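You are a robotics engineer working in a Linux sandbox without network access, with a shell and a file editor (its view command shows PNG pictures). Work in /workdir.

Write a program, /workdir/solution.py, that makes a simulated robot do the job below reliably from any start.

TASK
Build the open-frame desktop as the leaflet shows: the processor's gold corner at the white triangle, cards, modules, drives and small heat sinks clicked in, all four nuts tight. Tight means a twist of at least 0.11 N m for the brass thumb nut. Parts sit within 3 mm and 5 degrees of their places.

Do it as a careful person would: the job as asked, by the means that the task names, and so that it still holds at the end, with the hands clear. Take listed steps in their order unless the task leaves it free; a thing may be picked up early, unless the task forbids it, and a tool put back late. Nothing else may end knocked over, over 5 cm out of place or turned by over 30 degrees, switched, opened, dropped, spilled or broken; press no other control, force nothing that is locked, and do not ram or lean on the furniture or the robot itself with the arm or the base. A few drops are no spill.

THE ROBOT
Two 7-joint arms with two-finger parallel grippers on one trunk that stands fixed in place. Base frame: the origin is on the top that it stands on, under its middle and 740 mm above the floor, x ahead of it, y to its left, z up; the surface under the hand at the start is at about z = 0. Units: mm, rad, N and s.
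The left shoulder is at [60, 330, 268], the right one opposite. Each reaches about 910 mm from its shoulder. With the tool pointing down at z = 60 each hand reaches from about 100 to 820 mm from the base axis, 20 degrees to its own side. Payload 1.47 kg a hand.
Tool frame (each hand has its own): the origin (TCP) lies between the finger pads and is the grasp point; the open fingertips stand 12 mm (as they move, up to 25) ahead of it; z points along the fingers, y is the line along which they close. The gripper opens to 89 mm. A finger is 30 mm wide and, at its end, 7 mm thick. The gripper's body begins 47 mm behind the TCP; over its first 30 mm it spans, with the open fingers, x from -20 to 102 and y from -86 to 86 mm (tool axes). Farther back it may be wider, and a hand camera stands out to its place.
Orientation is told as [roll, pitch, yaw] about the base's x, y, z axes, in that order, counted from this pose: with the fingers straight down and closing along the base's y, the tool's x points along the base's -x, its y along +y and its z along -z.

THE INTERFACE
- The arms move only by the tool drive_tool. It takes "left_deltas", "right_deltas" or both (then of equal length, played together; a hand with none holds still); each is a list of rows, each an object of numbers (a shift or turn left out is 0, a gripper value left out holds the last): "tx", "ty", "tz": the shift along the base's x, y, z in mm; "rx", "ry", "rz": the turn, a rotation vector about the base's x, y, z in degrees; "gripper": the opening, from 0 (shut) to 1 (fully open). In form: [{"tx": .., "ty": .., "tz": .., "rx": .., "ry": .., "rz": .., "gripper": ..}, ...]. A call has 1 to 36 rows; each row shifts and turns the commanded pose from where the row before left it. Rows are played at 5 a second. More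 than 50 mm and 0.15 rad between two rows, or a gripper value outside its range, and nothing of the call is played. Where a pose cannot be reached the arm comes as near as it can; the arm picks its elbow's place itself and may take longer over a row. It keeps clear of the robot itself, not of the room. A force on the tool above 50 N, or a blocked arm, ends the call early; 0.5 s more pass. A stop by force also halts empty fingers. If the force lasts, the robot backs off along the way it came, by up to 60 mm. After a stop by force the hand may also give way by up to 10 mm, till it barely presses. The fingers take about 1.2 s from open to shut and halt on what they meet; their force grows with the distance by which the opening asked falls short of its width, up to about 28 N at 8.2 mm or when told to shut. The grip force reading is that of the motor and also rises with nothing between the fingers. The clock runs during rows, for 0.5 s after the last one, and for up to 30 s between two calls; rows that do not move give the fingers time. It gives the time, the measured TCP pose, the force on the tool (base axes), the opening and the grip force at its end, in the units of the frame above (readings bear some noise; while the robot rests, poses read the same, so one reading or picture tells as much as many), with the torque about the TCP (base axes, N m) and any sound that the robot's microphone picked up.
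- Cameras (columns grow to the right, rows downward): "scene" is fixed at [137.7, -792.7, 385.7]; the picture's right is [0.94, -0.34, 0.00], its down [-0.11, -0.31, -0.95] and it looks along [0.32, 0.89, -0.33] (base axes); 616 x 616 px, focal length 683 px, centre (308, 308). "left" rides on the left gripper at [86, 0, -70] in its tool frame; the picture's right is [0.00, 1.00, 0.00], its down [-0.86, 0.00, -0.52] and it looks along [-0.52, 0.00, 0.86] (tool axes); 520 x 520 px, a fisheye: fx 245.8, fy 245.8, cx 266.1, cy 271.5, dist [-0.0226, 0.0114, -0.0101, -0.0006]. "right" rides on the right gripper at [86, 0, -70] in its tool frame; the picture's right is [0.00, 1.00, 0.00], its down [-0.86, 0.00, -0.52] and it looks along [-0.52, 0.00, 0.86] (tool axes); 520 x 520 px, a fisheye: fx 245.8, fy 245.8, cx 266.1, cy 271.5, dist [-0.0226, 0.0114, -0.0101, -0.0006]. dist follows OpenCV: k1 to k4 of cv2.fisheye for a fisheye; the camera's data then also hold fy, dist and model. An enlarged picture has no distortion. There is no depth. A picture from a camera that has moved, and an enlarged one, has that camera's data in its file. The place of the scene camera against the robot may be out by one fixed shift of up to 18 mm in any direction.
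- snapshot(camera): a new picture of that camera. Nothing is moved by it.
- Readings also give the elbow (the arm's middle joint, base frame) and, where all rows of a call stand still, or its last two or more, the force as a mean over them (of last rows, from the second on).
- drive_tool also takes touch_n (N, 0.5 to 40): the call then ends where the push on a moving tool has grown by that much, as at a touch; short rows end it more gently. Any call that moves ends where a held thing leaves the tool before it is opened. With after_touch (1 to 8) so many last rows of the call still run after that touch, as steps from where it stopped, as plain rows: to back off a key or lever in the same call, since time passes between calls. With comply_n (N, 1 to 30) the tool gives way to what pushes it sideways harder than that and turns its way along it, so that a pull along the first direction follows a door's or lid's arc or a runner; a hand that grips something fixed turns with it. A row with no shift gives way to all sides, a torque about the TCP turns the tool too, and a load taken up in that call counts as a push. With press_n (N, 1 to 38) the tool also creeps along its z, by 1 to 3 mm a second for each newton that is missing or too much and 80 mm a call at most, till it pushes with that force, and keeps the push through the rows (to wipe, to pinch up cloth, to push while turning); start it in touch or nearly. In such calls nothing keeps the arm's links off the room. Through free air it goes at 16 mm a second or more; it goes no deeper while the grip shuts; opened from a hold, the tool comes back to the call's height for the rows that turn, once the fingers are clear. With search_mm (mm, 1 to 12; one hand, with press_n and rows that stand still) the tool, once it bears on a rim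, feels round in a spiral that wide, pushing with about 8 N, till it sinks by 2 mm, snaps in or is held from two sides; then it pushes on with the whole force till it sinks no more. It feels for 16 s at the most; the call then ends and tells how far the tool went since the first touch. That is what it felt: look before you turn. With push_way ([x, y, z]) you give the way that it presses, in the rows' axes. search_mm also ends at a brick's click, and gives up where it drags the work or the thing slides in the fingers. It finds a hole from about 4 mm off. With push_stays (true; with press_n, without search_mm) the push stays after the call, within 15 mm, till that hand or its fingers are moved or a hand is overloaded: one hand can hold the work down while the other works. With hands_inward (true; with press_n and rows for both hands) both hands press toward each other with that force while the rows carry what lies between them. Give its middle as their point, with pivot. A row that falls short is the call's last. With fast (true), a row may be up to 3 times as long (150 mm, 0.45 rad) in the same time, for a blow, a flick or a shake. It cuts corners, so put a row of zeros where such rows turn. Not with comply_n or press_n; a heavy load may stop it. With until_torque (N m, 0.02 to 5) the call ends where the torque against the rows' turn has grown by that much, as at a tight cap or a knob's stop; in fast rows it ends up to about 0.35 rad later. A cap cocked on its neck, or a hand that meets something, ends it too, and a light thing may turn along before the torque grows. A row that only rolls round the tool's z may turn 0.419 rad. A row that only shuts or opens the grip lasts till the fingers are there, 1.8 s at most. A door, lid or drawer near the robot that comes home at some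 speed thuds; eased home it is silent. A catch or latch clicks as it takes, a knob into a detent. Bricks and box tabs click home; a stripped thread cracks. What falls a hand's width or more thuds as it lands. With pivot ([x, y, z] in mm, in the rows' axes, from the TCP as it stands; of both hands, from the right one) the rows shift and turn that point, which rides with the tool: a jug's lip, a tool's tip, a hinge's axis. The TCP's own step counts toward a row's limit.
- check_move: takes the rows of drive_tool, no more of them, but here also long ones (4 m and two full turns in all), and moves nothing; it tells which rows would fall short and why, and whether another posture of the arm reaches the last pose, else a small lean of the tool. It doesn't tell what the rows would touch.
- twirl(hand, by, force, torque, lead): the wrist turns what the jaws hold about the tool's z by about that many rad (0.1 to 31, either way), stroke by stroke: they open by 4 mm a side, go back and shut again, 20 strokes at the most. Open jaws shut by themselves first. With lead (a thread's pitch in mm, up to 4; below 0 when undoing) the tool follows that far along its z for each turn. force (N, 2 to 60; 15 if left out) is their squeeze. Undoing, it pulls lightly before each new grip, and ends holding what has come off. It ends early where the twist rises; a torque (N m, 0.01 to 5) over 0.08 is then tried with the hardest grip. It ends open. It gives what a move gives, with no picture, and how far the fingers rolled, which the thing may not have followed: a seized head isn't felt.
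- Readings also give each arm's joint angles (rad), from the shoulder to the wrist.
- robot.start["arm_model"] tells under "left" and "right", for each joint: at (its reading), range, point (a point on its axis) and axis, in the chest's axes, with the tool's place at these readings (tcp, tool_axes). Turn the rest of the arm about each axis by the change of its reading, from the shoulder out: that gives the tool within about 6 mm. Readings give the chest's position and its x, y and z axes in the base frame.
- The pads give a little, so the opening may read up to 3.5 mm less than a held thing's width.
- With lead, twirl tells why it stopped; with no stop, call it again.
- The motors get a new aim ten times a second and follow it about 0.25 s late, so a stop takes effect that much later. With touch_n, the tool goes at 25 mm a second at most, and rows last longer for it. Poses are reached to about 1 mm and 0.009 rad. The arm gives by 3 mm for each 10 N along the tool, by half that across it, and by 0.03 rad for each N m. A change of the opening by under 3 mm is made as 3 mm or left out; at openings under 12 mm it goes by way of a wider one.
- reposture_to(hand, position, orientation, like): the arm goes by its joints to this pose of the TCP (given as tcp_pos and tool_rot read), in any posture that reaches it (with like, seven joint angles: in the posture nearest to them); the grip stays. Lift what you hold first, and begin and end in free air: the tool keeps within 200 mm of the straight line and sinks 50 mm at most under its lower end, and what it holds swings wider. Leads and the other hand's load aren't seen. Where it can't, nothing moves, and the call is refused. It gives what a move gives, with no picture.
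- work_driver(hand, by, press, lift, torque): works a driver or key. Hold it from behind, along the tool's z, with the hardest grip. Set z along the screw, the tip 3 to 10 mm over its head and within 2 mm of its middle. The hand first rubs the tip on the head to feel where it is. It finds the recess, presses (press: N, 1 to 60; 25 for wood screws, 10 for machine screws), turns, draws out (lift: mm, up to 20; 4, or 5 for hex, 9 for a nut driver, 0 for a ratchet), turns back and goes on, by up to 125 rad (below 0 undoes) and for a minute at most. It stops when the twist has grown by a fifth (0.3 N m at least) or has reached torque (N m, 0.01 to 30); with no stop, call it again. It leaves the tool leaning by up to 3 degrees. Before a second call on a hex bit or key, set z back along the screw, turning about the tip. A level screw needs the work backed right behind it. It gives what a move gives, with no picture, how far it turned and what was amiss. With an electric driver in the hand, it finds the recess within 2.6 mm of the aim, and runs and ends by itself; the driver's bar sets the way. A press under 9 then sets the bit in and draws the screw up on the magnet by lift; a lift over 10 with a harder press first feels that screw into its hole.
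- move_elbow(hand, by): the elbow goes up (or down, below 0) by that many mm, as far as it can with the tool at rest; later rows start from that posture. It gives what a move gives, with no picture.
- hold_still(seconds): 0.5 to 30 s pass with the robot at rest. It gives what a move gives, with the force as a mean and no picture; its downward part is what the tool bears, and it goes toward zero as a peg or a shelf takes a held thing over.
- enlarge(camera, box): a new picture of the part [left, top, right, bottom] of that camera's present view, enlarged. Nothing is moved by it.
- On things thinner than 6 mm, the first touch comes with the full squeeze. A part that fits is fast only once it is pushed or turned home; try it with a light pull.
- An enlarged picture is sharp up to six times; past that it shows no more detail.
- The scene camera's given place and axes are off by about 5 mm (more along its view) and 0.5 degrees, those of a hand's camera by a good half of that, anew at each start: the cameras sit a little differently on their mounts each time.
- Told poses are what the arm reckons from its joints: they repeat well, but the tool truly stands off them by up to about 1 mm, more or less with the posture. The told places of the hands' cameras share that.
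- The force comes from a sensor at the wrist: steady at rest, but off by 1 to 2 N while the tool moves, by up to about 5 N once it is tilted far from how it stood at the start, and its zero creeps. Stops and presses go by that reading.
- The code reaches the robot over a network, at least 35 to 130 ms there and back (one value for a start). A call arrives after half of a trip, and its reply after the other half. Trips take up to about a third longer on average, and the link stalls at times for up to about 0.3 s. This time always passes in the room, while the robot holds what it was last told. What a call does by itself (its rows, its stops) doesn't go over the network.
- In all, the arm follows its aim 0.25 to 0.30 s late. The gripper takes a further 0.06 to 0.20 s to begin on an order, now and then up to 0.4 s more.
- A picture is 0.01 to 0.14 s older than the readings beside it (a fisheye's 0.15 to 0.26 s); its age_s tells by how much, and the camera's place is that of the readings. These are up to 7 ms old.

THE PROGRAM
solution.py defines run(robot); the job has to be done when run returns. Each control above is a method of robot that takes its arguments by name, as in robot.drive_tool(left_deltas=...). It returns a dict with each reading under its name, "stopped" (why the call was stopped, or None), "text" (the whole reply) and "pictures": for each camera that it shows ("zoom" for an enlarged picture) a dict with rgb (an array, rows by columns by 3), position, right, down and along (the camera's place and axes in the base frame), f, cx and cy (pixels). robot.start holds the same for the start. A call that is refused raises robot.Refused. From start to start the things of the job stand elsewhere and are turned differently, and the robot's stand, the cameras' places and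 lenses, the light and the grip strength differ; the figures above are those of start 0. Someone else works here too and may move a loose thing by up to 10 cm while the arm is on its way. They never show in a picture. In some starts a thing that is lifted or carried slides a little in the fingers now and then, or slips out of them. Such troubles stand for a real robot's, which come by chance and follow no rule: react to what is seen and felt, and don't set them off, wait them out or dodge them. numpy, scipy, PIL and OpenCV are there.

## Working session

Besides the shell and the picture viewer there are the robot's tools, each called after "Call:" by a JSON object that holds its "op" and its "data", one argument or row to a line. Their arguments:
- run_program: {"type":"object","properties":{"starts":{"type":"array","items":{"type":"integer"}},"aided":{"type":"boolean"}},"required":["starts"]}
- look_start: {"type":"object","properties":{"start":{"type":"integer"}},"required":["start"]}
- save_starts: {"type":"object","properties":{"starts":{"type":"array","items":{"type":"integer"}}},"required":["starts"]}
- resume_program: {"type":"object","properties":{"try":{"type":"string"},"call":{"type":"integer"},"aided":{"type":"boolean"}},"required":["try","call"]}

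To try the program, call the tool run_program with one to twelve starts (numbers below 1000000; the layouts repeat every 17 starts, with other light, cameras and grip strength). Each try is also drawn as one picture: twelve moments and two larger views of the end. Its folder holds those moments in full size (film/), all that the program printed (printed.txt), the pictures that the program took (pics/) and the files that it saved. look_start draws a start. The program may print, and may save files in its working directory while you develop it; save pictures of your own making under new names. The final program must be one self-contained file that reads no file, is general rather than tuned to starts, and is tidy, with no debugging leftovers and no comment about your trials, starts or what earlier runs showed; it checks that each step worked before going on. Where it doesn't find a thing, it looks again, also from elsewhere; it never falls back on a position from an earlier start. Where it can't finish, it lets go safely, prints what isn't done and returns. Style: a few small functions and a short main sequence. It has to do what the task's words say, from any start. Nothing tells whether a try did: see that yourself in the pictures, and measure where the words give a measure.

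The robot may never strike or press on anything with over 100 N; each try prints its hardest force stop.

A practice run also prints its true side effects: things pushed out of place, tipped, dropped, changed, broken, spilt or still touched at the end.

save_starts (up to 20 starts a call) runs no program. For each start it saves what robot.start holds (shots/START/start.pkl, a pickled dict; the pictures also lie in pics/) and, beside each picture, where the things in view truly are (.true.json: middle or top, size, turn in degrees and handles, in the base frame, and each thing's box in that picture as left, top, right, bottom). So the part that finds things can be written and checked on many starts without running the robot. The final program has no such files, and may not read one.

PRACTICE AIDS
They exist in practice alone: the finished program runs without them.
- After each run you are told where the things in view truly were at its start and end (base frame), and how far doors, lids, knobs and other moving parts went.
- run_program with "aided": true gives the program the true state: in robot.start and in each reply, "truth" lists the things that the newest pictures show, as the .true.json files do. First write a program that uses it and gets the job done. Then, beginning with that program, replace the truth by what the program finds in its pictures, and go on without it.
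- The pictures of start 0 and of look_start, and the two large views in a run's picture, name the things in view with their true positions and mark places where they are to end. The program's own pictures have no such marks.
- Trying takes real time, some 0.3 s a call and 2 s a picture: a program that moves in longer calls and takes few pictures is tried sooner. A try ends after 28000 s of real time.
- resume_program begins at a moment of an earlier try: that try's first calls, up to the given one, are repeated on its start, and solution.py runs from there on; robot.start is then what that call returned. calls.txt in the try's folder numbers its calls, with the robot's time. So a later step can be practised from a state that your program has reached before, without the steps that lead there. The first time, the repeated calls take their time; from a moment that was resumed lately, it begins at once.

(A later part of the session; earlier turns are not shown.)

```bash
cd /workdir; cat src/c_vision.py
```

```text
# ---------------------------------------------------------------- pictures

CAMERA_IN_TOOL = pose((86, 0, -70), -31.1 * DEG * Y) @ pose(turn=np.pi / 2 * Z)
STEPS = np.arange(-14, 15)  # where a picture is read across an expected edge


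def pixels_of(lens, points):
    """Where points, given in a camera's axes, show in its picture."""
    if "dist" in lens:
        off_axis = np.linalg.norm(points[..., :2], axis=-1, keepdims=True)
        angle = np.arctan2(off_axis, points[..., 2:])
        flat = unit(points[..., :2]) * angle * np.polyval(np.r_[lens["dist"][::-1], 1], angle ** 2)
    else:
        flat = points[..., :2] / np.maximum(points[..., 2:], 1e-3)
    return flat * lens["f"] + [lens["cx"] - 0.5, lens["cy"] - 0.5]


def tones(rgb):
    """Two measures of hue and one of brightness."""
    red, green, blue = np.moveaxis(np.log(np.maximum(rgb, 0) + 18), -1, 0)
    return np.stack([red - green, blue - green, (red + green + blue) / 3], -1)


def likeness(rgb, colours):
    """How like the palette's colours the given ones are, from 0 to 1."""
    seen, palette = tones(rgb), PALETTE[colours]
    offset = seen - tones(palette[..., :3] * (rgb.sum(-1) / palette[..., :3].sum(-1))[..., None])
    offset[..., 2] = seen[..., 2] - tones(palette[..., :3])[..., 2]
    return np.exp(-((offset / palette[..., [3, 3, 4]]) ** 2).sum(-1) / 2)


def table_gains(rgb, slack):
    """The gains of red, green and blue that bring the table, where it shows, to its colour."""
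    small = cv2.resize(rgb.astype(np.float32), (52, 52), interpolation=cv2.INTER_AREA).reshape(-1, 3)
    off_hue = np.linalg.norm((tones(small) - tones(PALETTE[0, :3]))[:, :2], axis=1)
    table = small[(off_hue < slack) & (small.min(1) > 35) & (small.max(1) < 250)]
    return 1.1 * PALETTE[0, :3] / np.median(table[table[:, 1] >= np.median(table[:, 1])], 0) if len(table) > 200 else np.ones(3)


def tint_of(rgb):
    """The gains that take a camera's colour cast out, from a picture that shows much of the table."""
    tint = np.ones(3)
    for slack in (0.14, 0.1, 0.07):
        tint = tint * table_gains(rgb * tint, slack)
    return tint / tint[1]


class View:
    """A picture with the pose of its camera and the things that ride with it."""

    def __init__(self, picture, mount, tint, riders):
        self.rgb, self.mount, self.riders = picture["rgb"], mount, riders
        self.lens = {key: picture[key] for key in ("f", "cx", "cy", "dist") if key in picture}
        told = pose_of_axes(*(picture[key] for key in ("position", "right", "down", "along")))
        self.told = pose(told[:3, 3], turn_of(told))
        self.gains = tint * table_gains(self.rgb * tint, 0.08)[1]

    @property
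    def camera(self):
        return self.told @ self.mount

    def pixels(self, points):
        return pixels_of(self.lens, placed(inv(self.camera), points))

    def shows(self, points, border=3):
        pixels = self.pixels(points)
        return ((pixels > border) & (pixels < len(self.rgb) - 1 - border)).all(-1)

    def rays(self, pixels):
        flat = (pixels - [self.lens["cx"] - 0.5, self.lens["cy"] - 0.5]) / self.lens["f"]
        if "dist" in self.lens:
            angles = np.linspace(0, 1.5, 100)
            bent = angles * np.polyval(np.r_[self.lens["dist"][::-1], 1], angles ** 2)
            flat = unit(flat) * np.tan(np.interp(np.linalg.norm(flat, axis=1, keepdims=True), bent, angles))
        return turned(self.camera, unit(np.c_[flat, np.ones(len(flat))]))

    def colours(self, pixels, blur=0.7):
        """The balanced colours at a table of pixels."""
        image = cv2.GaussianBlur(self.rgb.astype(np.float32), (0, 0), blur)
        pixels = pixels.astype(np.float32)
        return cv2.remap(image, pixels[..., 0], pixels[..., 1], cv2.INTER_LINEAR, borderMode=cv2.BORDER_REPLICATE) * self.gains

    def hits(self, rays, things):
        """The depth, colour and normal of what the rays meet first among (shape, pose) pairs."""
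        depths, colours, normals = np.full(len(rays), 1e4), np.full(len(rays), -1), np.zeros((len(rays), 3))
        for shape, place in list(things) + self.riders:
            depth, faces = shape.cast(placed(inv(place), self.camera[:3, 3]), rays @ place[:3, :3])
            nearer = depth < depths
            depths[nearer], colours[nearer] = depth[nearer], shape.colours[faces[nearer]]
            normals[nearer] = turned(place, shape.normals[faces[nearer]])
        return depths, colours, normals

    def sees(self, points, things):
        seen = self.shows(points)
        sight = points[seen] - self.camera[:3, 3]
        seen[seen] = self.hits(unit(sight), things)[0] > np.linalg.norm(sight, axis=1) - 0.3
        return seen


@dataclass
class Trace:
    """Points on the edges that a view should show, and the edges that its picture has across each of them."""
    points: np.ndarray
    across: np.ndarray  # in pixels per step
    weights: np.ndarray
    places: np.ndarray  # in steps
    strengths: np.ndarray


def trace(view, shape, place, others, grain, limit):
    """Reads the picture across the shape's edges, in steps of about grain mm."""
    things = [(shape, place)] + others
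    points, along = placed(place, shape.edges[0]), turned(place, shape.edges[1])
    chosen = RNG.permutation(np.flatnonzero(view.shows(points)))[:3 * limit]
    chosen = chosen[view.sees(points[chosen], things)]
    points, along = points[chosen], along[chosen]
    pixels = view.pixels(points)
    tangents = view.pixels(points + 0.01 * along) - pixels
    scale = view.lens["f"] / np.linalg.norm(placed(place, shape.middle) - view.camera[:3, 3])
    weights = np.minimum(1, np.linalg.norm(tangents, axis=1) * 100 / scale)
    tangents = unit(tangents)
    across = tangents[:, ::-1] * [1, -1]
    (depth_a, colour_a, normal_a), (depth_b, colour_b, normal_b) = (
        view.hits(view.rays(pixels + side * across), things) for side in (-0.8, 0.8))
    crease, jump = (normal_a * normal_b).sum(1) < 0.8, np.abs(depth_a - depth_b) > 4
    weights *= np.where(colour_a != colour_b, 1, 0.4 * (crease | jump))
    kept = np.flatnonzero(weights > 0.1)[:limit]
    if len(kept) == 0:
        return None
    step = max(0.6, grain * scale)
    line = pixels[kept, None] + step * STEPS[:, None] * across[kept, None]
    rgb = view.colours(np.vstack([line + 1.5 * step * k * tangents[kept, None] for k in (-1, 0, 1)]), 0.8 * step)
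    rgb = rgb.reshape(3, len(kept), -1, 3).mean(0)
    slope = np.linalg.norm(np.gradient(rgb, axis=1), axis=2)
    before, here, after = slope[:, 1:-3], slope[:, 2:-2], slope[:, 3:-1]
    places = STEPS[2:-2] + np.clip((after - before) / (2 * np.maximum(2 * here - before - after, 1e-6)), -0.5, 0.5)
    contrast = np.linalg.norm(rgb[:, 4:] - rgb[:, :-4], axis=2) / (25 + (rgb[:, 4:] + rgb[:, :-4]).mean(2) / 2)
    strengths = (here >= before) * (here > after) * contrast ** 2 / (contrast ** 2 + 0.2 ** 2)
    for colour, side in ((colour_a[kept, None], rgb[:, :-4]), (colour_b[kept, None], rgb[:, 4:])):
        strengths *= np.where(colour < 0, 1, 0.45 + 0.55 * likeness(side, colour) ** 0.25)
    lighter = tones(PALETTE[colour_b, :3])[:, 2] - tones(PALETTE[colour_a, :3])[:, 2]
    marking = (~crease & ~jump & (np.abs(lighter) > 0.45))[kept, None]
    strengths[marking & (lighter[kept, None] * (rgb[:, 4:] - rgb[:, :-4]).sum(2) < 0)] *= 0.2
    return Trace(points[kept], across[kept] / step, weights[kept], places, strengths)


def align(rates, traces, offset, tries):
    """The change, in standard deviations, that lays the traces' points on edges; and the share that then lies on one."""
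    weights, places, strengths = (np.concatenate([getattr(t, key) for t in traces]) for key in ("weights", "places", "strengths"))
    change = np.zeros(rates.shape[1])
    nearness = strengths @ np.exp(-np.subtract.outer(STEPS[2:-2], STEPS) ** 2 / 3) / (1 + strengths.sum(1, keepdims=True) / 8)
    reach = np.minimum(1, 5 / np.sqrt((rates ** 2).mean(0) + 1e-9))
    for width in (1, 0.5, 0.3, 0.15) if tries else ():
        changes = change + width * reach * RNG.normal(size=(tries, len(change))) * (np.arange(tries) > 0)[:, None]
        steps = np.clip(np.rint(changes @ rates.T), STEPS[0], STEPS[-1]).astype(int) - STEPS[0]
        scores = nearness[np.arange(len(weights)), steps] @ weights / weights.sum()
        change = changes[np.argmax(scores - 0.002 * ((changes + offset) ** 2).sum(1))]
    for width in (2, 1.6, 1.3, 1.1, 1, 1, 1, 1):
        pull = strengths * np.exp(-((places - (rates @ change)[:, None]) / width) ** 2 / 2)
        trust = weights * pull.sum(1) / (pull.sum(1) + 0.25) * min(1, 100 / weights.sum())
        aims = (pull * places).sum(1) / (pull.sum(1) + 1e-9)
        change = np.linalg.solve(rates.T * trust @ rates + np.eye(len(change)), rates.T @ (trust * aims) - offset)
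    return change, weights @ np.minimum(1, 1.6 * pull.sum(1)) / weights.sum()


def colour_match(shape, place, views, others):
    """The share of the shape's visible surface that has its colour in the views."""
    points, faces = (values[:500] for values in shape.skin)
    points, match, total = placed(place, points), 0, 1e-9
    for view in views:
        seen = view.sees(points, [(shape, place)] + others)
        if seen.any():
            facing = np.abs((turned(place, shape.normals[faces[seen]]) * unit(points[seen] - view.camera[:3, 3])).sum(1))
            match += facing @ likeness(view.colours(view.pixels(points[seen])[None])[0], shape.colours[faces[seen]]) ** 0.25
            total += facing.sum()
    return match / total


def fit(shape, guess, views, spread, others=(), axes=np.eye(4), mount_spread=np.zeros(6), finest=0.0, stretch=0.0):
    """Lays the shape's edges on those in the views. Gives its pose and how well it fits, from 0 to 1.

    spread tells how far the guess may be out, along and about the given axes, and stretch how far its size may be, as a share.
    Each view may be a little out too; with a mount_spread the mount that the views share is corrected in place.
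    """
    others, basis = list(others), np.kron(np.eye(2), axes[:3, :3]) * spread
    centred, mount = guess @ pose(shape.middle), views[0].mount.copy()
    slack = 0.0015 if len(views) > 1 else 0
    views = [copy.copy(view) for view in views]
    told = [view.told for view in views]
    zooms = [stretch * placed(inv(view.camera), centred[:3, 3]) for view in views]

    def arranged(state):
        if np.any(mount_spread):
            views[0].mount[:] = mount @ nudged(np.eye(4), state[6:12] * mount_spread)
        for view, was, zoom, slip in zip(views, told, zooms, state[12:].reshape(-1, 3)):
            view.told = was @ pose(slip[2] * zoom, np.r_[slip[:2] * slack, 0])
        return nudged(centred, basis @ state[:6]) @ pose(-shape.middle)

    state, support = np.zeros(12 + 3 * len(views)), 0
    grain = (np.max(spread[:3]) + np.max(spread[3:]) * shape.radius / 2 + np.max(mount_spread)) / 6
    pixel = min(np.linalg.norm(centred[:3, 3] - view.camera[:3, 3]) / view.lens["f"] for view in views)
    finest = max(finest, 0.6 * pixel, 0.12)
    grains = np.geomspace(max(grain, finest), finest, 2 + int(np.log2(max(grain / finest, 1))))
    for grain in grains:
        place, traces, rates = arranged(state), [], []
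        for k, view in enumerate(views):
            found = trace(view, shape, place, others, grain, 250 if grain > finest else 700)
            if found is not None:
                local = placed(inv(view.camera), found.points)
                slopes = np.stack([pixels_of(view.lens, local + 0.01 * axis) - pixels_of(view.lens, local) for axis in np.eye(3)], 1)
                slopes = 100 * (slopes * found.across[:, None]).sum(2)
                outer, of_camera = turned(view.camera, slopes), -np.c_[slopes, np.cross(local, slopes)]
                rate = np.zeros((len(local), len(state)))
                rate[:, :6] = np.c_[outer, np.cross(found.points - placed(place, shape.middle), outer)] @ basis
                rate[:, 6:12] = of_camera * mount_spread
                rate[:, 12 + 3 * k:15 + 3 * k] = np.c_[of_camera[:, 3:5] * slack, of_camera[:, :3] @ zooms[k]]
                traces.append(found)
                rates.append(rate)
        if sum(found.weights.sum() for found in traces) < 8:
            return guess, 0.0
        change, support = align(np.vstack(rates), traces, state, 300 if grain > finest else 0)
        state += change
    place = arranged(state)
    return place, support * colour_match(shape, place, views, others)


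def clue_maps(view, shape, known, under):
    """Half-size maps of how much each pixel speaks for the ground, for each of the shape's colours and, last, for an edge."""
    rgb = cv2.pyrDown(view.rgb).astype(np.float32) * view.gains
    grid = np.stack(np.meshgrid(*[np.arange(2.5, len(view.rgb), 6)] * 2), -1)
    rays = view.rays(grid.reshape(-1, 2))
    (depth, taken, _), (ground_depth, ground, _) = view.hits(rays, known), view.hits(rays, under)
    taken, ground = (cv2.resize(layer.reshape(grid.shape[:2]).astype(np.uint8), rgb.shape[:2], interpolation=cv2.INTER_NEAREST)
                     for layer in ((taken >= 0) & (depth <= ground_depth), ground.clip(0)))
    slope = np.linalg.norm(np.concatenate(np.gradient(np.log(rgb + 40), axis=(0, 1)), 2), axis=2)
    bare = np.maximum(likeness(rgb, 0), likeness(rgb, ground)) ** 0.4 / (1 + (cv2.blur(slope, (3, 3)) / 0.12) ** 4)
    maps = np.zeros((len(PALETTE) + 1,) + rgb.shape[:2], np.float32)
    for colour in set(shape.colours):
        like = likeness(rgb, colour) ** 0.5
        maps[colour] = np.clip(np.log((like + 0.02) / (like.mean() + 0.05)), -1.5, 1.5) + 0.5 - bare
    maps[0] = bare - 0.8
    edges = slope ** 2 / (slope ** 2 + 0.15 ** 2)
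    maps[-1] = cv2.GaussianBlur(edges, (0, 0), 1) - 0.5 * cv2.GaussianBlur(edges, (0, 0), 6)
    taken[[0, -1]] = taken[:, [0, -1]] = 1
    maps[:, taken > 0] = 0
    return maps


def clue_points(shape, rest):
    """Points on the faces that show in a rest, on the ground round it and on the edges; their normals, and their maps."""
    def open_above(points):
        above = placed(inv(rest), 1e4 * Z)
        return shape.cast(above, unit(points - above))[0] > np.linalg.norm(points - above, axis=1) - 1

    (points, faces), edges = shape.skin, RNG.permutation(shape.edges[0])[:400]
    odds = open_above(points + 2 * shape.normals[faces]) * (0.25 + turned(rest, shape.normals[faces])[:, 2].clip(0))
    odds /= np.sqrt(np.bincount(shape.colours[faces], odds) + 1)[shape.colours[faces]]
    shown, edges = RNG.choice(len(faces), 110, p=odds / odds.sum()), edges[open_above(edges)][:60]
    corners, outward = placed(rest, shape.corners), ring(0, 1, 32)
    sides = ConvexHull(corners[:, :2] - corners[:, :2].mean(0)).equations
    rates = outward[:, :2] @ sides[:, :2].T / (6 - sides[:, 2])
    halo = np.r_[corners[:, :2].mean(0), corners[:, 2].min()] + outward / rates.max(1)[:, None]
    facing = unit(np.c_[sides[rates.argmax(1), :2], np.full(32, 0.2)])
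    return (np.vstack([points[shown], placed(inv(rest), halo), edges]).astype(np.float32),
            np.vstack([shape.normals[faces[shown]], turned(inv(rest), facing)]),
            np.r_[shape.colours[faces[shown]], np.zeros(32, int), np.full(len(edges), -1)])


def clue_scores(shape, points, normals, layers, places, views, maps):
    """A quick, rough measure of how well the shape fits the views at each of many places."""
    scores, counts = np.zeros(len(places)), np.zeros(len(places))
    for view, layer_maps in zip(views, maps):
        shown = view.shows(placed(places, shape.middle), 20)
        in_camera = (inv(view.camera) @ places[shown]).astype(np.float32)
        pixels = np.clip(pixels_of(view.lens, placed(in_camera, points)) / 2 + 0.5, 0, layer_maps.shape[1] - 1).astype(int)
        clues = layer_maps[layers, pixels[..., 1], pixels[..., 0]]
        sight = np.einsum("nji,nj->ni", in_camera[:, :3, :3], unit(in_camera[:, :3, 3]))
        facing = np.maximum(0, -sight @ normals.T)
        for group, weight in ((np.flatnonzero(layers > 0), 1), (np.flatnonzero(layers == 0), 2)):
            scores[shown] += weight * (clues[:, group] * facing[:, group]).sum(1) / (facing[:, group].sum(1) + len(group) / 40)
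        scores[shown] += 3 * clues[:, layers < 0].mean(1)
        counts += shown
    return scores / (counts + 0.1)


def likely_spots(shape, layers, views, maps, height, around, radius, count):
    """Many spots near around, most of them where the views show the shape's colours and edges."""
    shares = np.r_[np.bincount(layers[layers > 0], minlength=len(PALETTE)) / (layers > 0).sum(), 2]
    spots = np.c_[RNG.uniform(-radius, radius, (5 * count, 2)) + around[:2], np.full(5 * count, height)]
    odds = np.full(len(spots), 1e-6)
    for view, layer_maps in zip(views, maps):
        size = 1 + shape.radius * view.lens["f"] / view.camera[2, 3] / 6
        likely = cv2.GaussianBlur(np.maximum(np.tensordot(shares, np.maximum(layer_maps, -0.3), 1), 0), (0, 0), size)
        shown = view.shows(spots)
        columns, rows = (view.pixels(spots[shown]) / 2).astype(int).T
        odds[shown] = np.maximum(odds[shown], likely[rows, columns] ** 2)
    return spots[RNG.choice(len(spots), count, p=odds / odds.sum()), :2]


def hunt(shape, rests, views, around, radius, known=(), under=(), lean=0.0, floors=(0, 0), spin=np.pi, credit=lambda places: 1):
    """Searches the table near around for a shape that lies in one of its rests. Gives (pose, quality) pairs, the best first.

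    known things hide what lies behind them, and the shape may lie on those under it, with its lowest corner between floors.
    credit tells how well places are possible, from 0 to 1.
    """
    maps, hopes = [clue_maps(view, shape, known, under) for view in views], []
    hull, count = shape.corners[ConvexHull(shape.corners).vertices], int(np.clip(100 * radius, 6000, 24000))
    for rest in rests:
        points, normals, layers = clue_points(shape, rest)
        middle = points[layers != 0].mean(0)

        def places_of(states):
            places = pose(states[:, :3], states[:, 3:] * [1, 1, 0]) @ pose(turn=states[:, 3:] * Z) @ rest
            places[:, 2, 3] = np.clip(states[:, 2], *floors) - turned(places, hull - middle)[..., 2].min(1)
            return places @ pose(-middle)

        height = np.mean(floors) - turned(rest, hull - middle)[:, 2].min()
        states = np.c_[likely_spots(shape, layers, views, maps, height, around, radius, count),
                       RNG.uniform((floors[0], -lean / 2, -lean / 2, -spin), (floors[1], lean / 2, lean / 2, spin), (count, 4))]
        jitter = np.array([shape.radius / 8, shape.radius / 8, np.ptp(floors) / 2, lean / 2, lean / 2, spin / 16])
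        for keep in (80, 50, 30, 20, 12, 8, 5):
            scores = clue_scores(shape, points, normals, layers, places_of(states), views, maps)
            best = peaks(states, scores, shape.radius / 3, 2 * keep)
            scores = scores[best] + credit(places_of(states[best])) - 1
            order = np.argsort(-scores)[:keep]
            scores, best = scores[order], states[best[order]]
            states = np.repeat(best, 50, 0)
            states += jitter * RNG.normal(size=states.shape) * RNG.random((len(states), 1)) * (np.arange(len(states)) % 50 > 0)[:, None]
            jitter *= 0.75
        hopes += zip(scores, places_of(best))
    spread = np.array([2.5, 2.5, 0.3 + np.ptp(floors) / 4, 0.003 + lean / 3, 0.003 + lean / 3, 0.06])

    def fitted(place, wider=1.0):
        place, quality = fit(shape, place, showing(views, placed(place, shape.middle)), spread * [wider, wider, 1, 1, 1, wider ** 0.5],
                             [*known, *under], finest=0.35)
        return place, quality * credit(place)

    finds = [fitted(place) for _, place in sorted(hopes, key=lambda hope: -hope[0])[:7]]
    for wider in (5, 3, 4, 2):
        finds.append(fitted(best_of(finds)[0], wider))
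    return sorted(finds, key=lambda found: -found[1])


def peaks(states, scores, apart, count):
    """The best states that differ in place or turn."""
    best, scores = [], scores.copy()
    while len(best) < count and scores.max() > -99:
        best.append(scores.argmax())
        offsets = states - states[best[-1]]
        scores[(np.hypot(*offsets.T[:2]) < apart) & (np.cos(offsets[:, 5]) > 0.85)] = -99
    return np.array(best)


def best_of(finds):
    return max(finds, key=lambda found: found[1])


def showing(views, point):
    """The few views that show a point best."""
    ranked = sorted(views, key=lambda view: np.abs(view.pixels(point) - len(view.rgb) / 2).max())
    return ranked[:1] + [view for view in ranked[1:3] if view.shows(point, 20)]


def table_edge(views, axis, start):
    """How far beyond start the table's blue reaches along the base's x or y."""
    along, across = np.meshgrid(np.arange(start, 860.0), np.arange(250, 680, 5) if axis else np.arange(-350, 650, 8))
    points = np.stack([across, along, 0 * along] if axis else [along, across, 0 * along], -1)
    blue = np.zeros(along.shape, bool)
    for view in views:
        rgb = view.colours(view.pixels(points))
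        blue |= view.shows(points) & (likeness(rgb * 122 / (rgb[..., 1:2] + 1), 0) > 0.05) & (rgb[..., 2] > 50)
    share = np.convolve(blue.mean(0), np.ones(5) / 5, "same")
    drop = share[:-45] - np.lib.stride_tricks.sliding_window_view(share[6:], 40).max(1)
    return along[0, np.argmax(drop) + 3]
```

```bash
cd /workdir; cat src/d_arm.py src/e_robot.py
```

```text
# ---------------------------------------------------------------- the arms

OPEN = 89.0
TOOL_DOWN = pose(turn=np.pi * Y)
# The right arm's links when it stands straight up, from its foot: the joint that carries each, and its box.
LINKS = [(0, (0, 0, 0, 0, -50, 270, 50)), (0, (-20, 20, -20, 20, -35, -30, 44)), (1, (-15, 15, -15, 85, 253, 283, 38)),
         (2, (-20, 20, 85, 95, 243, 392, 28)), (2, (-10, 10, -10, 85, 355, 390, 32)), (3, (0, 0, 0, 10, 400, 520, 44)),
         (3, (25, 70, -85, 45, 540, 578, 32)), (4, (-40, 45, -85, -80, 575, 665, 32)),
         (4, (-37, -13, -80, 12, 645, 665, 32)), (4, (-25, -25, 0, 0, 660, 770, 44)),
         (5, (-43, -7, -65, -50, 815, 922, 24)), (6, (-110, -13, -35, 33, 892, 915, 30)),
         (6, (-101, -101, 0, 0, 895, 985, 41)), (6, (-70, -70, 0, 0, 930, 940, 40))]
PALM = [(-5, 5, -33, 33, -100, -67, 20), (-7, 7, -22, 22, -125, -110, 30), (-58, -28, -18, 18, -131, -84),
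        (0, 0, -20, 20, -165, -160, 38), (74, 102, -13, 13, -100, -62), (35, 80, -4, 4, -130, -90)]
TRUNK = [(0, 0, 0, 0, 0, 80, 48), (-110, 35, -15, 15, 110, 135, 15), (-70, -70, 0, 0, 100, 700, 30)]


def fingertip(gap):
    """How far the fingertips stand ahead of the TCP."""
    return np.sqrt(55 ** 2 - (gap / 2 - 9) ** 2) - 30


def finger_rows(gap):
    y, tip = gap / 2, fingertip(gap)
    rows = [(-15, 15, y, y + 7, tip - 40, tip), (-9, 9, y + 7, y + 14, tip - 45, tip - 11),
            (-15, 15, min(y + 3, 14), y + 18, -60, tip - 54), (-15, 15, y + 3, y + 18, tip - 54, tip - 40),
            (-10, 10, y + 14, y + 33, tip - 72, tip - 50), (-8, 8, y + 25, y + 52 - gap / 9, -95, tip - 62)]
    return [(x0, x1, side * y0, side * y1, z0, z1) for x0, x1, y0, y1, z0, z1 in rows for side in (1, -1)]


def hand_boxes(gap, slack=0.0):
    """The room that the hand takes up as each finger opens by slack."""
    ends = np.array([finger_rows(gap), finger_rows(min(gap + 2 * slack, OPEN))]).reshape(2, -1, 3, 2)
    return Boxes.of(list(np.stack([ends.min((0, 3)), ends.max((0, 3))], -1).reshape(-1, 6)) + PALM)


@lru_cache(maxsize=8)
def hand_shape(gap):
    """The parts of the hand that its own camera sees."""
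    return Shape([box("dark", *row) for row in finger_rows(gap)[:10] + [(-28, 28, -55, 55, -130, -45)]])


def downward(position, yaw):
    return pose(position, np.multiply.outer(yaw, Z)) @ TOOL_DOWN


class Kinematics:
    """One arm's joints and links, for stacks of joint angles."""

    def __init__(self, start, side):
        model = start["arm_model"][side]
        chest = pose_of_axes(start["chest position"], *start["chest axes"])
        self.limits = np.array(model["range"]).T
        self.points, self.axes = placed(chest, np.array(model["point"])), turned(chest, unit(np.array(model["axis"])))
        self.zero, self.tcp = np.array(model["at"]), chest @ pose_of_axes(model["tcp"], *model["tool_axes"])
        self.foot = self.points[0] * [1, 1, 0]
        self.carriers = [joint for joint, _ in LINKS]
        self.links = Boxes.of(row for _, row in LINKS)
        self.links.poses[:, 1, 3] *= self.axes[0, 2].round()
        self.links = self.links.at(pose(self.foot))
        self.links.poses = inv(self.frames(np.zeros(7))[self.carriers]) @ self.links.poses

    def frames(self, joints):
        """How the foot and each of the seven links have moved."""
        moves = pose(turn=(joints - self.zero)[..., None] * self.axes)
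        moves[..., :3, 3] = self.points - np.einsum("...nij,nj->...ni", moves[..., :3, :3], self.points)
        frames = [np.broadcast_to(np.eye(4), moves.shape[:-3] + (4, 4))]
        for joint in range(7):
            frames.append(frames[-1] @ moves[..., joint, :, :])
        return np.stack(frames, -3)

    def tool(self, joints):
        return self.frames(joints)[..., 7, :, :] @ self.tcp

    def link_boxes(self, joints):
        return Boxes(self.frames(joints)[..., self.carriers, :, :] @ self.links.poses, self.links.half, self.links.radius)

    def solve(self, tools, joints, swivel=None, rounds=25):
        """Joint angles for the tool poses, from a first guess, and whether they reach them."""
        joints = np.array(np.broadcast_to(joints, tools.shape[:-2] + (7,)))
        weights = np.r_[np.full(3, 1 / 300), 1, 1, 1]
        for turn in range(rounds + 1):
            frames = self.frames(joints)
            tool = frames[..., 7, :, :] @ self.tcp
            error = step_between(tool, tools) * weights
            if turn == rounds:
                break
            axes = np.einsum("...nij,nj->...ni", frames[..., :7, :3, :3], self.axes)
            points = np.einsum("...nij,nj->...ni", frames[..., :7, :3, :3], self.points) + frames[..., :7, :3, 3]
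            rates = np.concatenate([np.cross(axes, tool[..., None, :3, 3] - points), axes], -1) * weights
            inverse = rates @ inv(np.swapaxes(rates, -1, -2) @ rates + 2e-4 * np.eye(6))
            wish = np.zeros_like(joints)
            if swivel is not None and turn < rounds - 4:
                wish[..., 2] = 0.7 * (swivel - joints[..., 2])
            step = wish + (inverse @ (error[..., None] - np.swapaxes(rates, -1, -2) @ wish[..., None]))[..., 0]
            joints = joints + step / np.maximum(1, np.abs(step[..., :6]).max(-1, keepdims=True) / 0.5)
            joints[..., :6] = np.clip(joints[..., :6], self.limits[0, :6] + 0.06, self.limits[1, :6] - 0.06)
        if swivel is not None:
            joints[..., 6] = (joints[..., 6] + np.pi) % (2 * np.pi) - np.pi
        inside = (np.abs(joints[..., 6]) < self.limits[1, 6] - 0.1) & (joints[..., 3] > 0.4)
        return joints, inside & (np.abs(error).max(-1) < 1e-3)

    def guess(self, tools, swivel, twist):
        """A first guess of the joint angles, with the elbow up."""
        wrist = backed(tools, 240)[..., :3, 3] - self.foot
        bearing = np.arctan2(wrist[..., 1], wrist[..., 0]) * self.axes[0, 2]
        joints = np.tile([0, 0, swivel, 1.9, twist, 1.2, 0], bearing.shape + (1,))
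        joints[..., 0] = bearing - swivel
        joints[..., 6] = turn_of(inv(self.tool(joints)) @ tools)[..., 2] * (self.axes[6] @ self.tcp[:3, 2]).round()
        return joints
POSTURES = [(0, 0), (0.6, 0), (-0.6, 0), (0, 1.5), (0, -1.5), (1.1, 0), (-1.1, 0)]  # elbow swivel, wrist twist
PARKED = np.array([0, -0.8, 0, 1.7, 0, 1.65, 0])
NO_BOXES = Boxes.of([])


def strain(joints):
    """How awkward postures are."""
    return (np.abs(joints[..., 2]) + np.abs(joints[..., 4]) + np.abs(joints[..., 6]) / 2) / 4 + 0.15 / np.abs(joints[..., 5])


class Arm(Kinematics):
    """One arm: its readings, its hand camera and its moves."""

    def __init__(self, robot, side):
        super().__init__(robot.start, side)
        self.robot, self.side = robot, side
        self.other, self.held, self.clicks = None, None, 0
        self.read(robot.start)
        self.aim = self.place
        self.mount = np.eye(4)  # the camera's true pose in its told one
        self.tint = tint_of(robot.start["pictures"][side]["rgb"][:345])
        self.first_view = self.view_of(robot.start["pictures"][side])

    def read(self, reply):
        self.joints, self.gap = np.array(reply[self.side + "_joint angles"]), reply[self.side + "_finger_gap"]
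        turn = Rotation.from_euler("xyz", reply[self.side + "_tool_rot"]).as_rotvec()
        self.place = pose(reply[self.side + "_tcp_pos"], turn) @ TOOL_DOWN
        self.force = np.array(reply[self.side + "_contact_force"])

    def call(self, control, **arguments):
        try:
            reply = getattr(self.robot, control)(**arguments)
        except self.robot.Refused as refusal:
            raise Trouble(f"{control} was refused: {refusal}") from None
        self.read(reply)
        self.other.read(reply)
        self.clicks += "snap" in reply.get("heard", "")
        if reply["stopped"] or "comply_n" in arguments or control == "twirl":
            self.aim = self.place
        return reply

    def hand(self):
        """The hand and what it holds, in the tool's axes."""
        return hand_boxes(self.gap) + (self.held.body.at(self.held.local) if self.held else NO_BOXES)

    def boxes(self, joints):
        return self.link_boxes(joints) + hand_boxes(self.gap).at(self.tool(joints))

    def room_for(self, joints, hand, scene):
        """The clearance of the arm, and of a hand on it, from the scene and from the arm itself."""
        links, hand = self.link_boxes(joints), hand.at(self.tool(joints))
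        upper, fore = links[:5], links[10:]
        return np.minimum.reduce([links[2:].clearance(scene) - 8, hand.clearance(scene),
                                  (hand + fore).clearance(upper) - 8, hand.clearance(links[5:10]) - 8])

    def postures(self, stops, hand, scene, margin):
        """For each of many ways, a posture at its first stop from which the tool gets to the others; and whether there is one."""
        joints, found = np.zeros((len(stops[0]), 7)), np.zeros(len(stops[0]), bool)
        for swivel, twist in POSTURES:
            left = np.flatnonzero(~found)
            for k, tools in enumerate(stops):
                if len(left) and k == 0:
                    bent, reached = self.solve(tools[left], self.guess(tools[left], swivel, twist), swivel)
                    joints[left] = bent
                elif len(left):
                    bent, reached = self.solve(tools[left], joints[left], rounds=8)
                if len(left):
                    left = left[reached][self.room_for(bent[reached], NO_BOXES if k else hand, scene) >= (0 if k else margin)]
            found[left] = True
        return joints, found

    def route(self, goal, scene):
        """Postures by way of which the arm gets to the goal without touching anything."""
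        hand, ends = self.hand(), np.array([self.joints, goal])
        margin = min(20, self.room_for(ends, hand, scene).min() - 1.5)

        def free(a, b):
            steps = np.linspace(a, b, 2 + int(np.abs(b - a).max() / 0.04))
            return self.room_for(steps, hand, scene).min() >= margin

        def detours(end, spread):
            shifts = np.array([(0, 0, 0), (0, 0, 50), (0, 0, 110), (0, 0, 190)] * 3, float)
            shifts[4:] += RNG.normal(0, spread, (8, 3))
            vias, reached = self.solve(pose(shifts) @ self.tool(end), end, rounds=10)
            return [end] + [via for via in vias[1:][reached[1:]] if free(end, via)]

        if free(*ends):
            return [goal]
        for spread in (40, 80, 120, 120):
            pairs = itertools.product(detours(ends[0], spread), detours(ends[1], spread))
            for a, b in sorted(pairs, key=lambda vias: np.abs(np.diff([ends[0], *vias, goal], axis=0)).sum())[1:50]:
                if free(a, b):
                    return [via for via in (a, b) if np.abs(via - ends).max(1).min() > 1e-6] + [goal]
        raise Trouble(f"there is no free way for the {self.side} arm")

    def travel(self, goal, scene):
        if np.abs(goal - self.joints).max() > 0.04:
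            for joints in self.route(goal, scene):
                self.swing(joints)

    def swing(self, goal, splits=3):
        """Goes straight by the joints: in stages, where the tool would stray far or the robot refuses the whole way."""
        tools = self.tool(np.linspace(self.joints, goal, 13))
        path, chord = tools[:, :3, 3], np.linspace(*tools[[0, -1], :3, 3], 13)
        reply = None
        if not splits or np.linalg.norm(path - chord, axis=1).max() < 120 and path[:, 2].min() > chord[:, 2].min() - 35:
            turn = Rotation.from_matrix((tools[-1] @ inv(TOOL_DOWN))[:3, :3]).as_euler("xyz")
            with contextlib.suppress(Trouble) if splits else contextlib.nullcontext():
                reply = self.call("reposture_to", hand=self.side, position=path[-1].tolist(), orientation=turn.tolist(), like=goal.tolist())
        if reply is None:
            self.swing((self.joints + goal) / 2, splits - 1)
            self.swing(goal, splits - 1)
        elif reply["stopped"]:
            raise Trouble(reply["stopped"])
        else:
            self.aim = tools[-1]

    def drive(self, rows, **options):
        return self.call("drive_tool", **{self.side + "_deltas": rows}, **options)

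    def slide(self, goal, speed=150, **options):
        """Takes the tool along a straight line. Tells whether it got there."""
        step = step_between(self.aim, goal)
        count = int(np.clip(np.ceil(max(np.linalg.norm(step[:3]) * 5 / speed, np.linalg.norm(step[3:]) / 0.12)), 1, 36))
        row = dict(zip(("tx", "ty", "tz", "rx", "ry", "rz"), (np.r_[step[:3], step[3:] / DEG] / count).tolist()))
        self.aim = goal
        return not self.drive([row] * count, **options)["stopped"]

    def push(self, force, depth):
        """Lowers the hand slowly, giving way to the sides, till it pushes with the force. Tells whether something clicked."""
        clicks = self.clicks
        self.slide(raised(self.aim, -depth), speed=8, touch_n=force, comply_n=2)
        return self.clicks > clicks

    def open_to(self, gap):
        self.drive([{"gripper": float(np.clip(gap / OPEN, 0, 1))}])

    def view_of(self, picture):
        return View(picture, self.mount, self.tint, [(hand_shape(round(self.gap)), self.place)])

    def look_at(self, points, widest=170):
        """An enlarged picture that holds the points."""
        self.call("hold_still", seconds=0.5)
        pixels = pixels_of(self.first_view.lens, placed(inv(self.place @ CAMERA_IN_TOOL @ self.mount), points)).clip(60, 460)
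        middle, half = (pixels.max(0) + pixels.min(0)) / 2, np.clip(np.ptp(pixels, axis=0).max() / 2, 42, widest)
        box = np.r_[middle - half, middle + half].clip(20, 500)
        return self.view_of(self.robot.enlarge(camera=self.side, box=box.tolist())["pictures"]["zoom"])

    def viewpoint(self, target, distance, scene, unlike=(), heading=None):
        """A posture from which the camera sees the target from above, if possible from a new side."""
        count = 160
        lean, bearing = 40 * DEG * RNG.random(count), 2 * np.pi * RNG.random(count)
        sights = pose(turn=lean[:, None] * np.c_[np.cos(bearing), np.sin(bearing), np.zeros(count)])
        yaw = 2 * np.pi * RNG.random(count) if heading is None else heading + RNG.normal(0, 0.2, count)
        cameras = pose(target) @ sights @ backed(downward(np.zeros(3), yaw), distance) @ pose(turn=np.pi / 2 * Z)
        tools = cameras @ pose(turn=-16 * DEG * X) @ inv(CAMERA_IN_TOOL)
        joints, found = self.postures([tools], self.hand(), scene, 20)
        ray = Boxes.of([(0, 0, 0, 0, 60, distance - 130, 12)]).at(cameras)
        found &= np.minimum(ray.clearance(scene), ray.clearance(self.link_boxes(joints)) - 15) > 0
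        cost = 2 * lean + 0.3 * np.abs(joints - self.joints).max(1) + np.abs(joints[:, 2]) / 2
        for view in unlike:
            cost += 4 * np.maximum(0, 0.55 - np.arccos(unit(target - view.camera[:3, 3]) @ cameras[:, :3, 2].T * 0.9999))
        if not found.any():
            raise Trouble(f"the {self.side} camera has no view of {np.round(target)}")
        return joints[np.argmin(np.where(found, cost, np.inf))]
```

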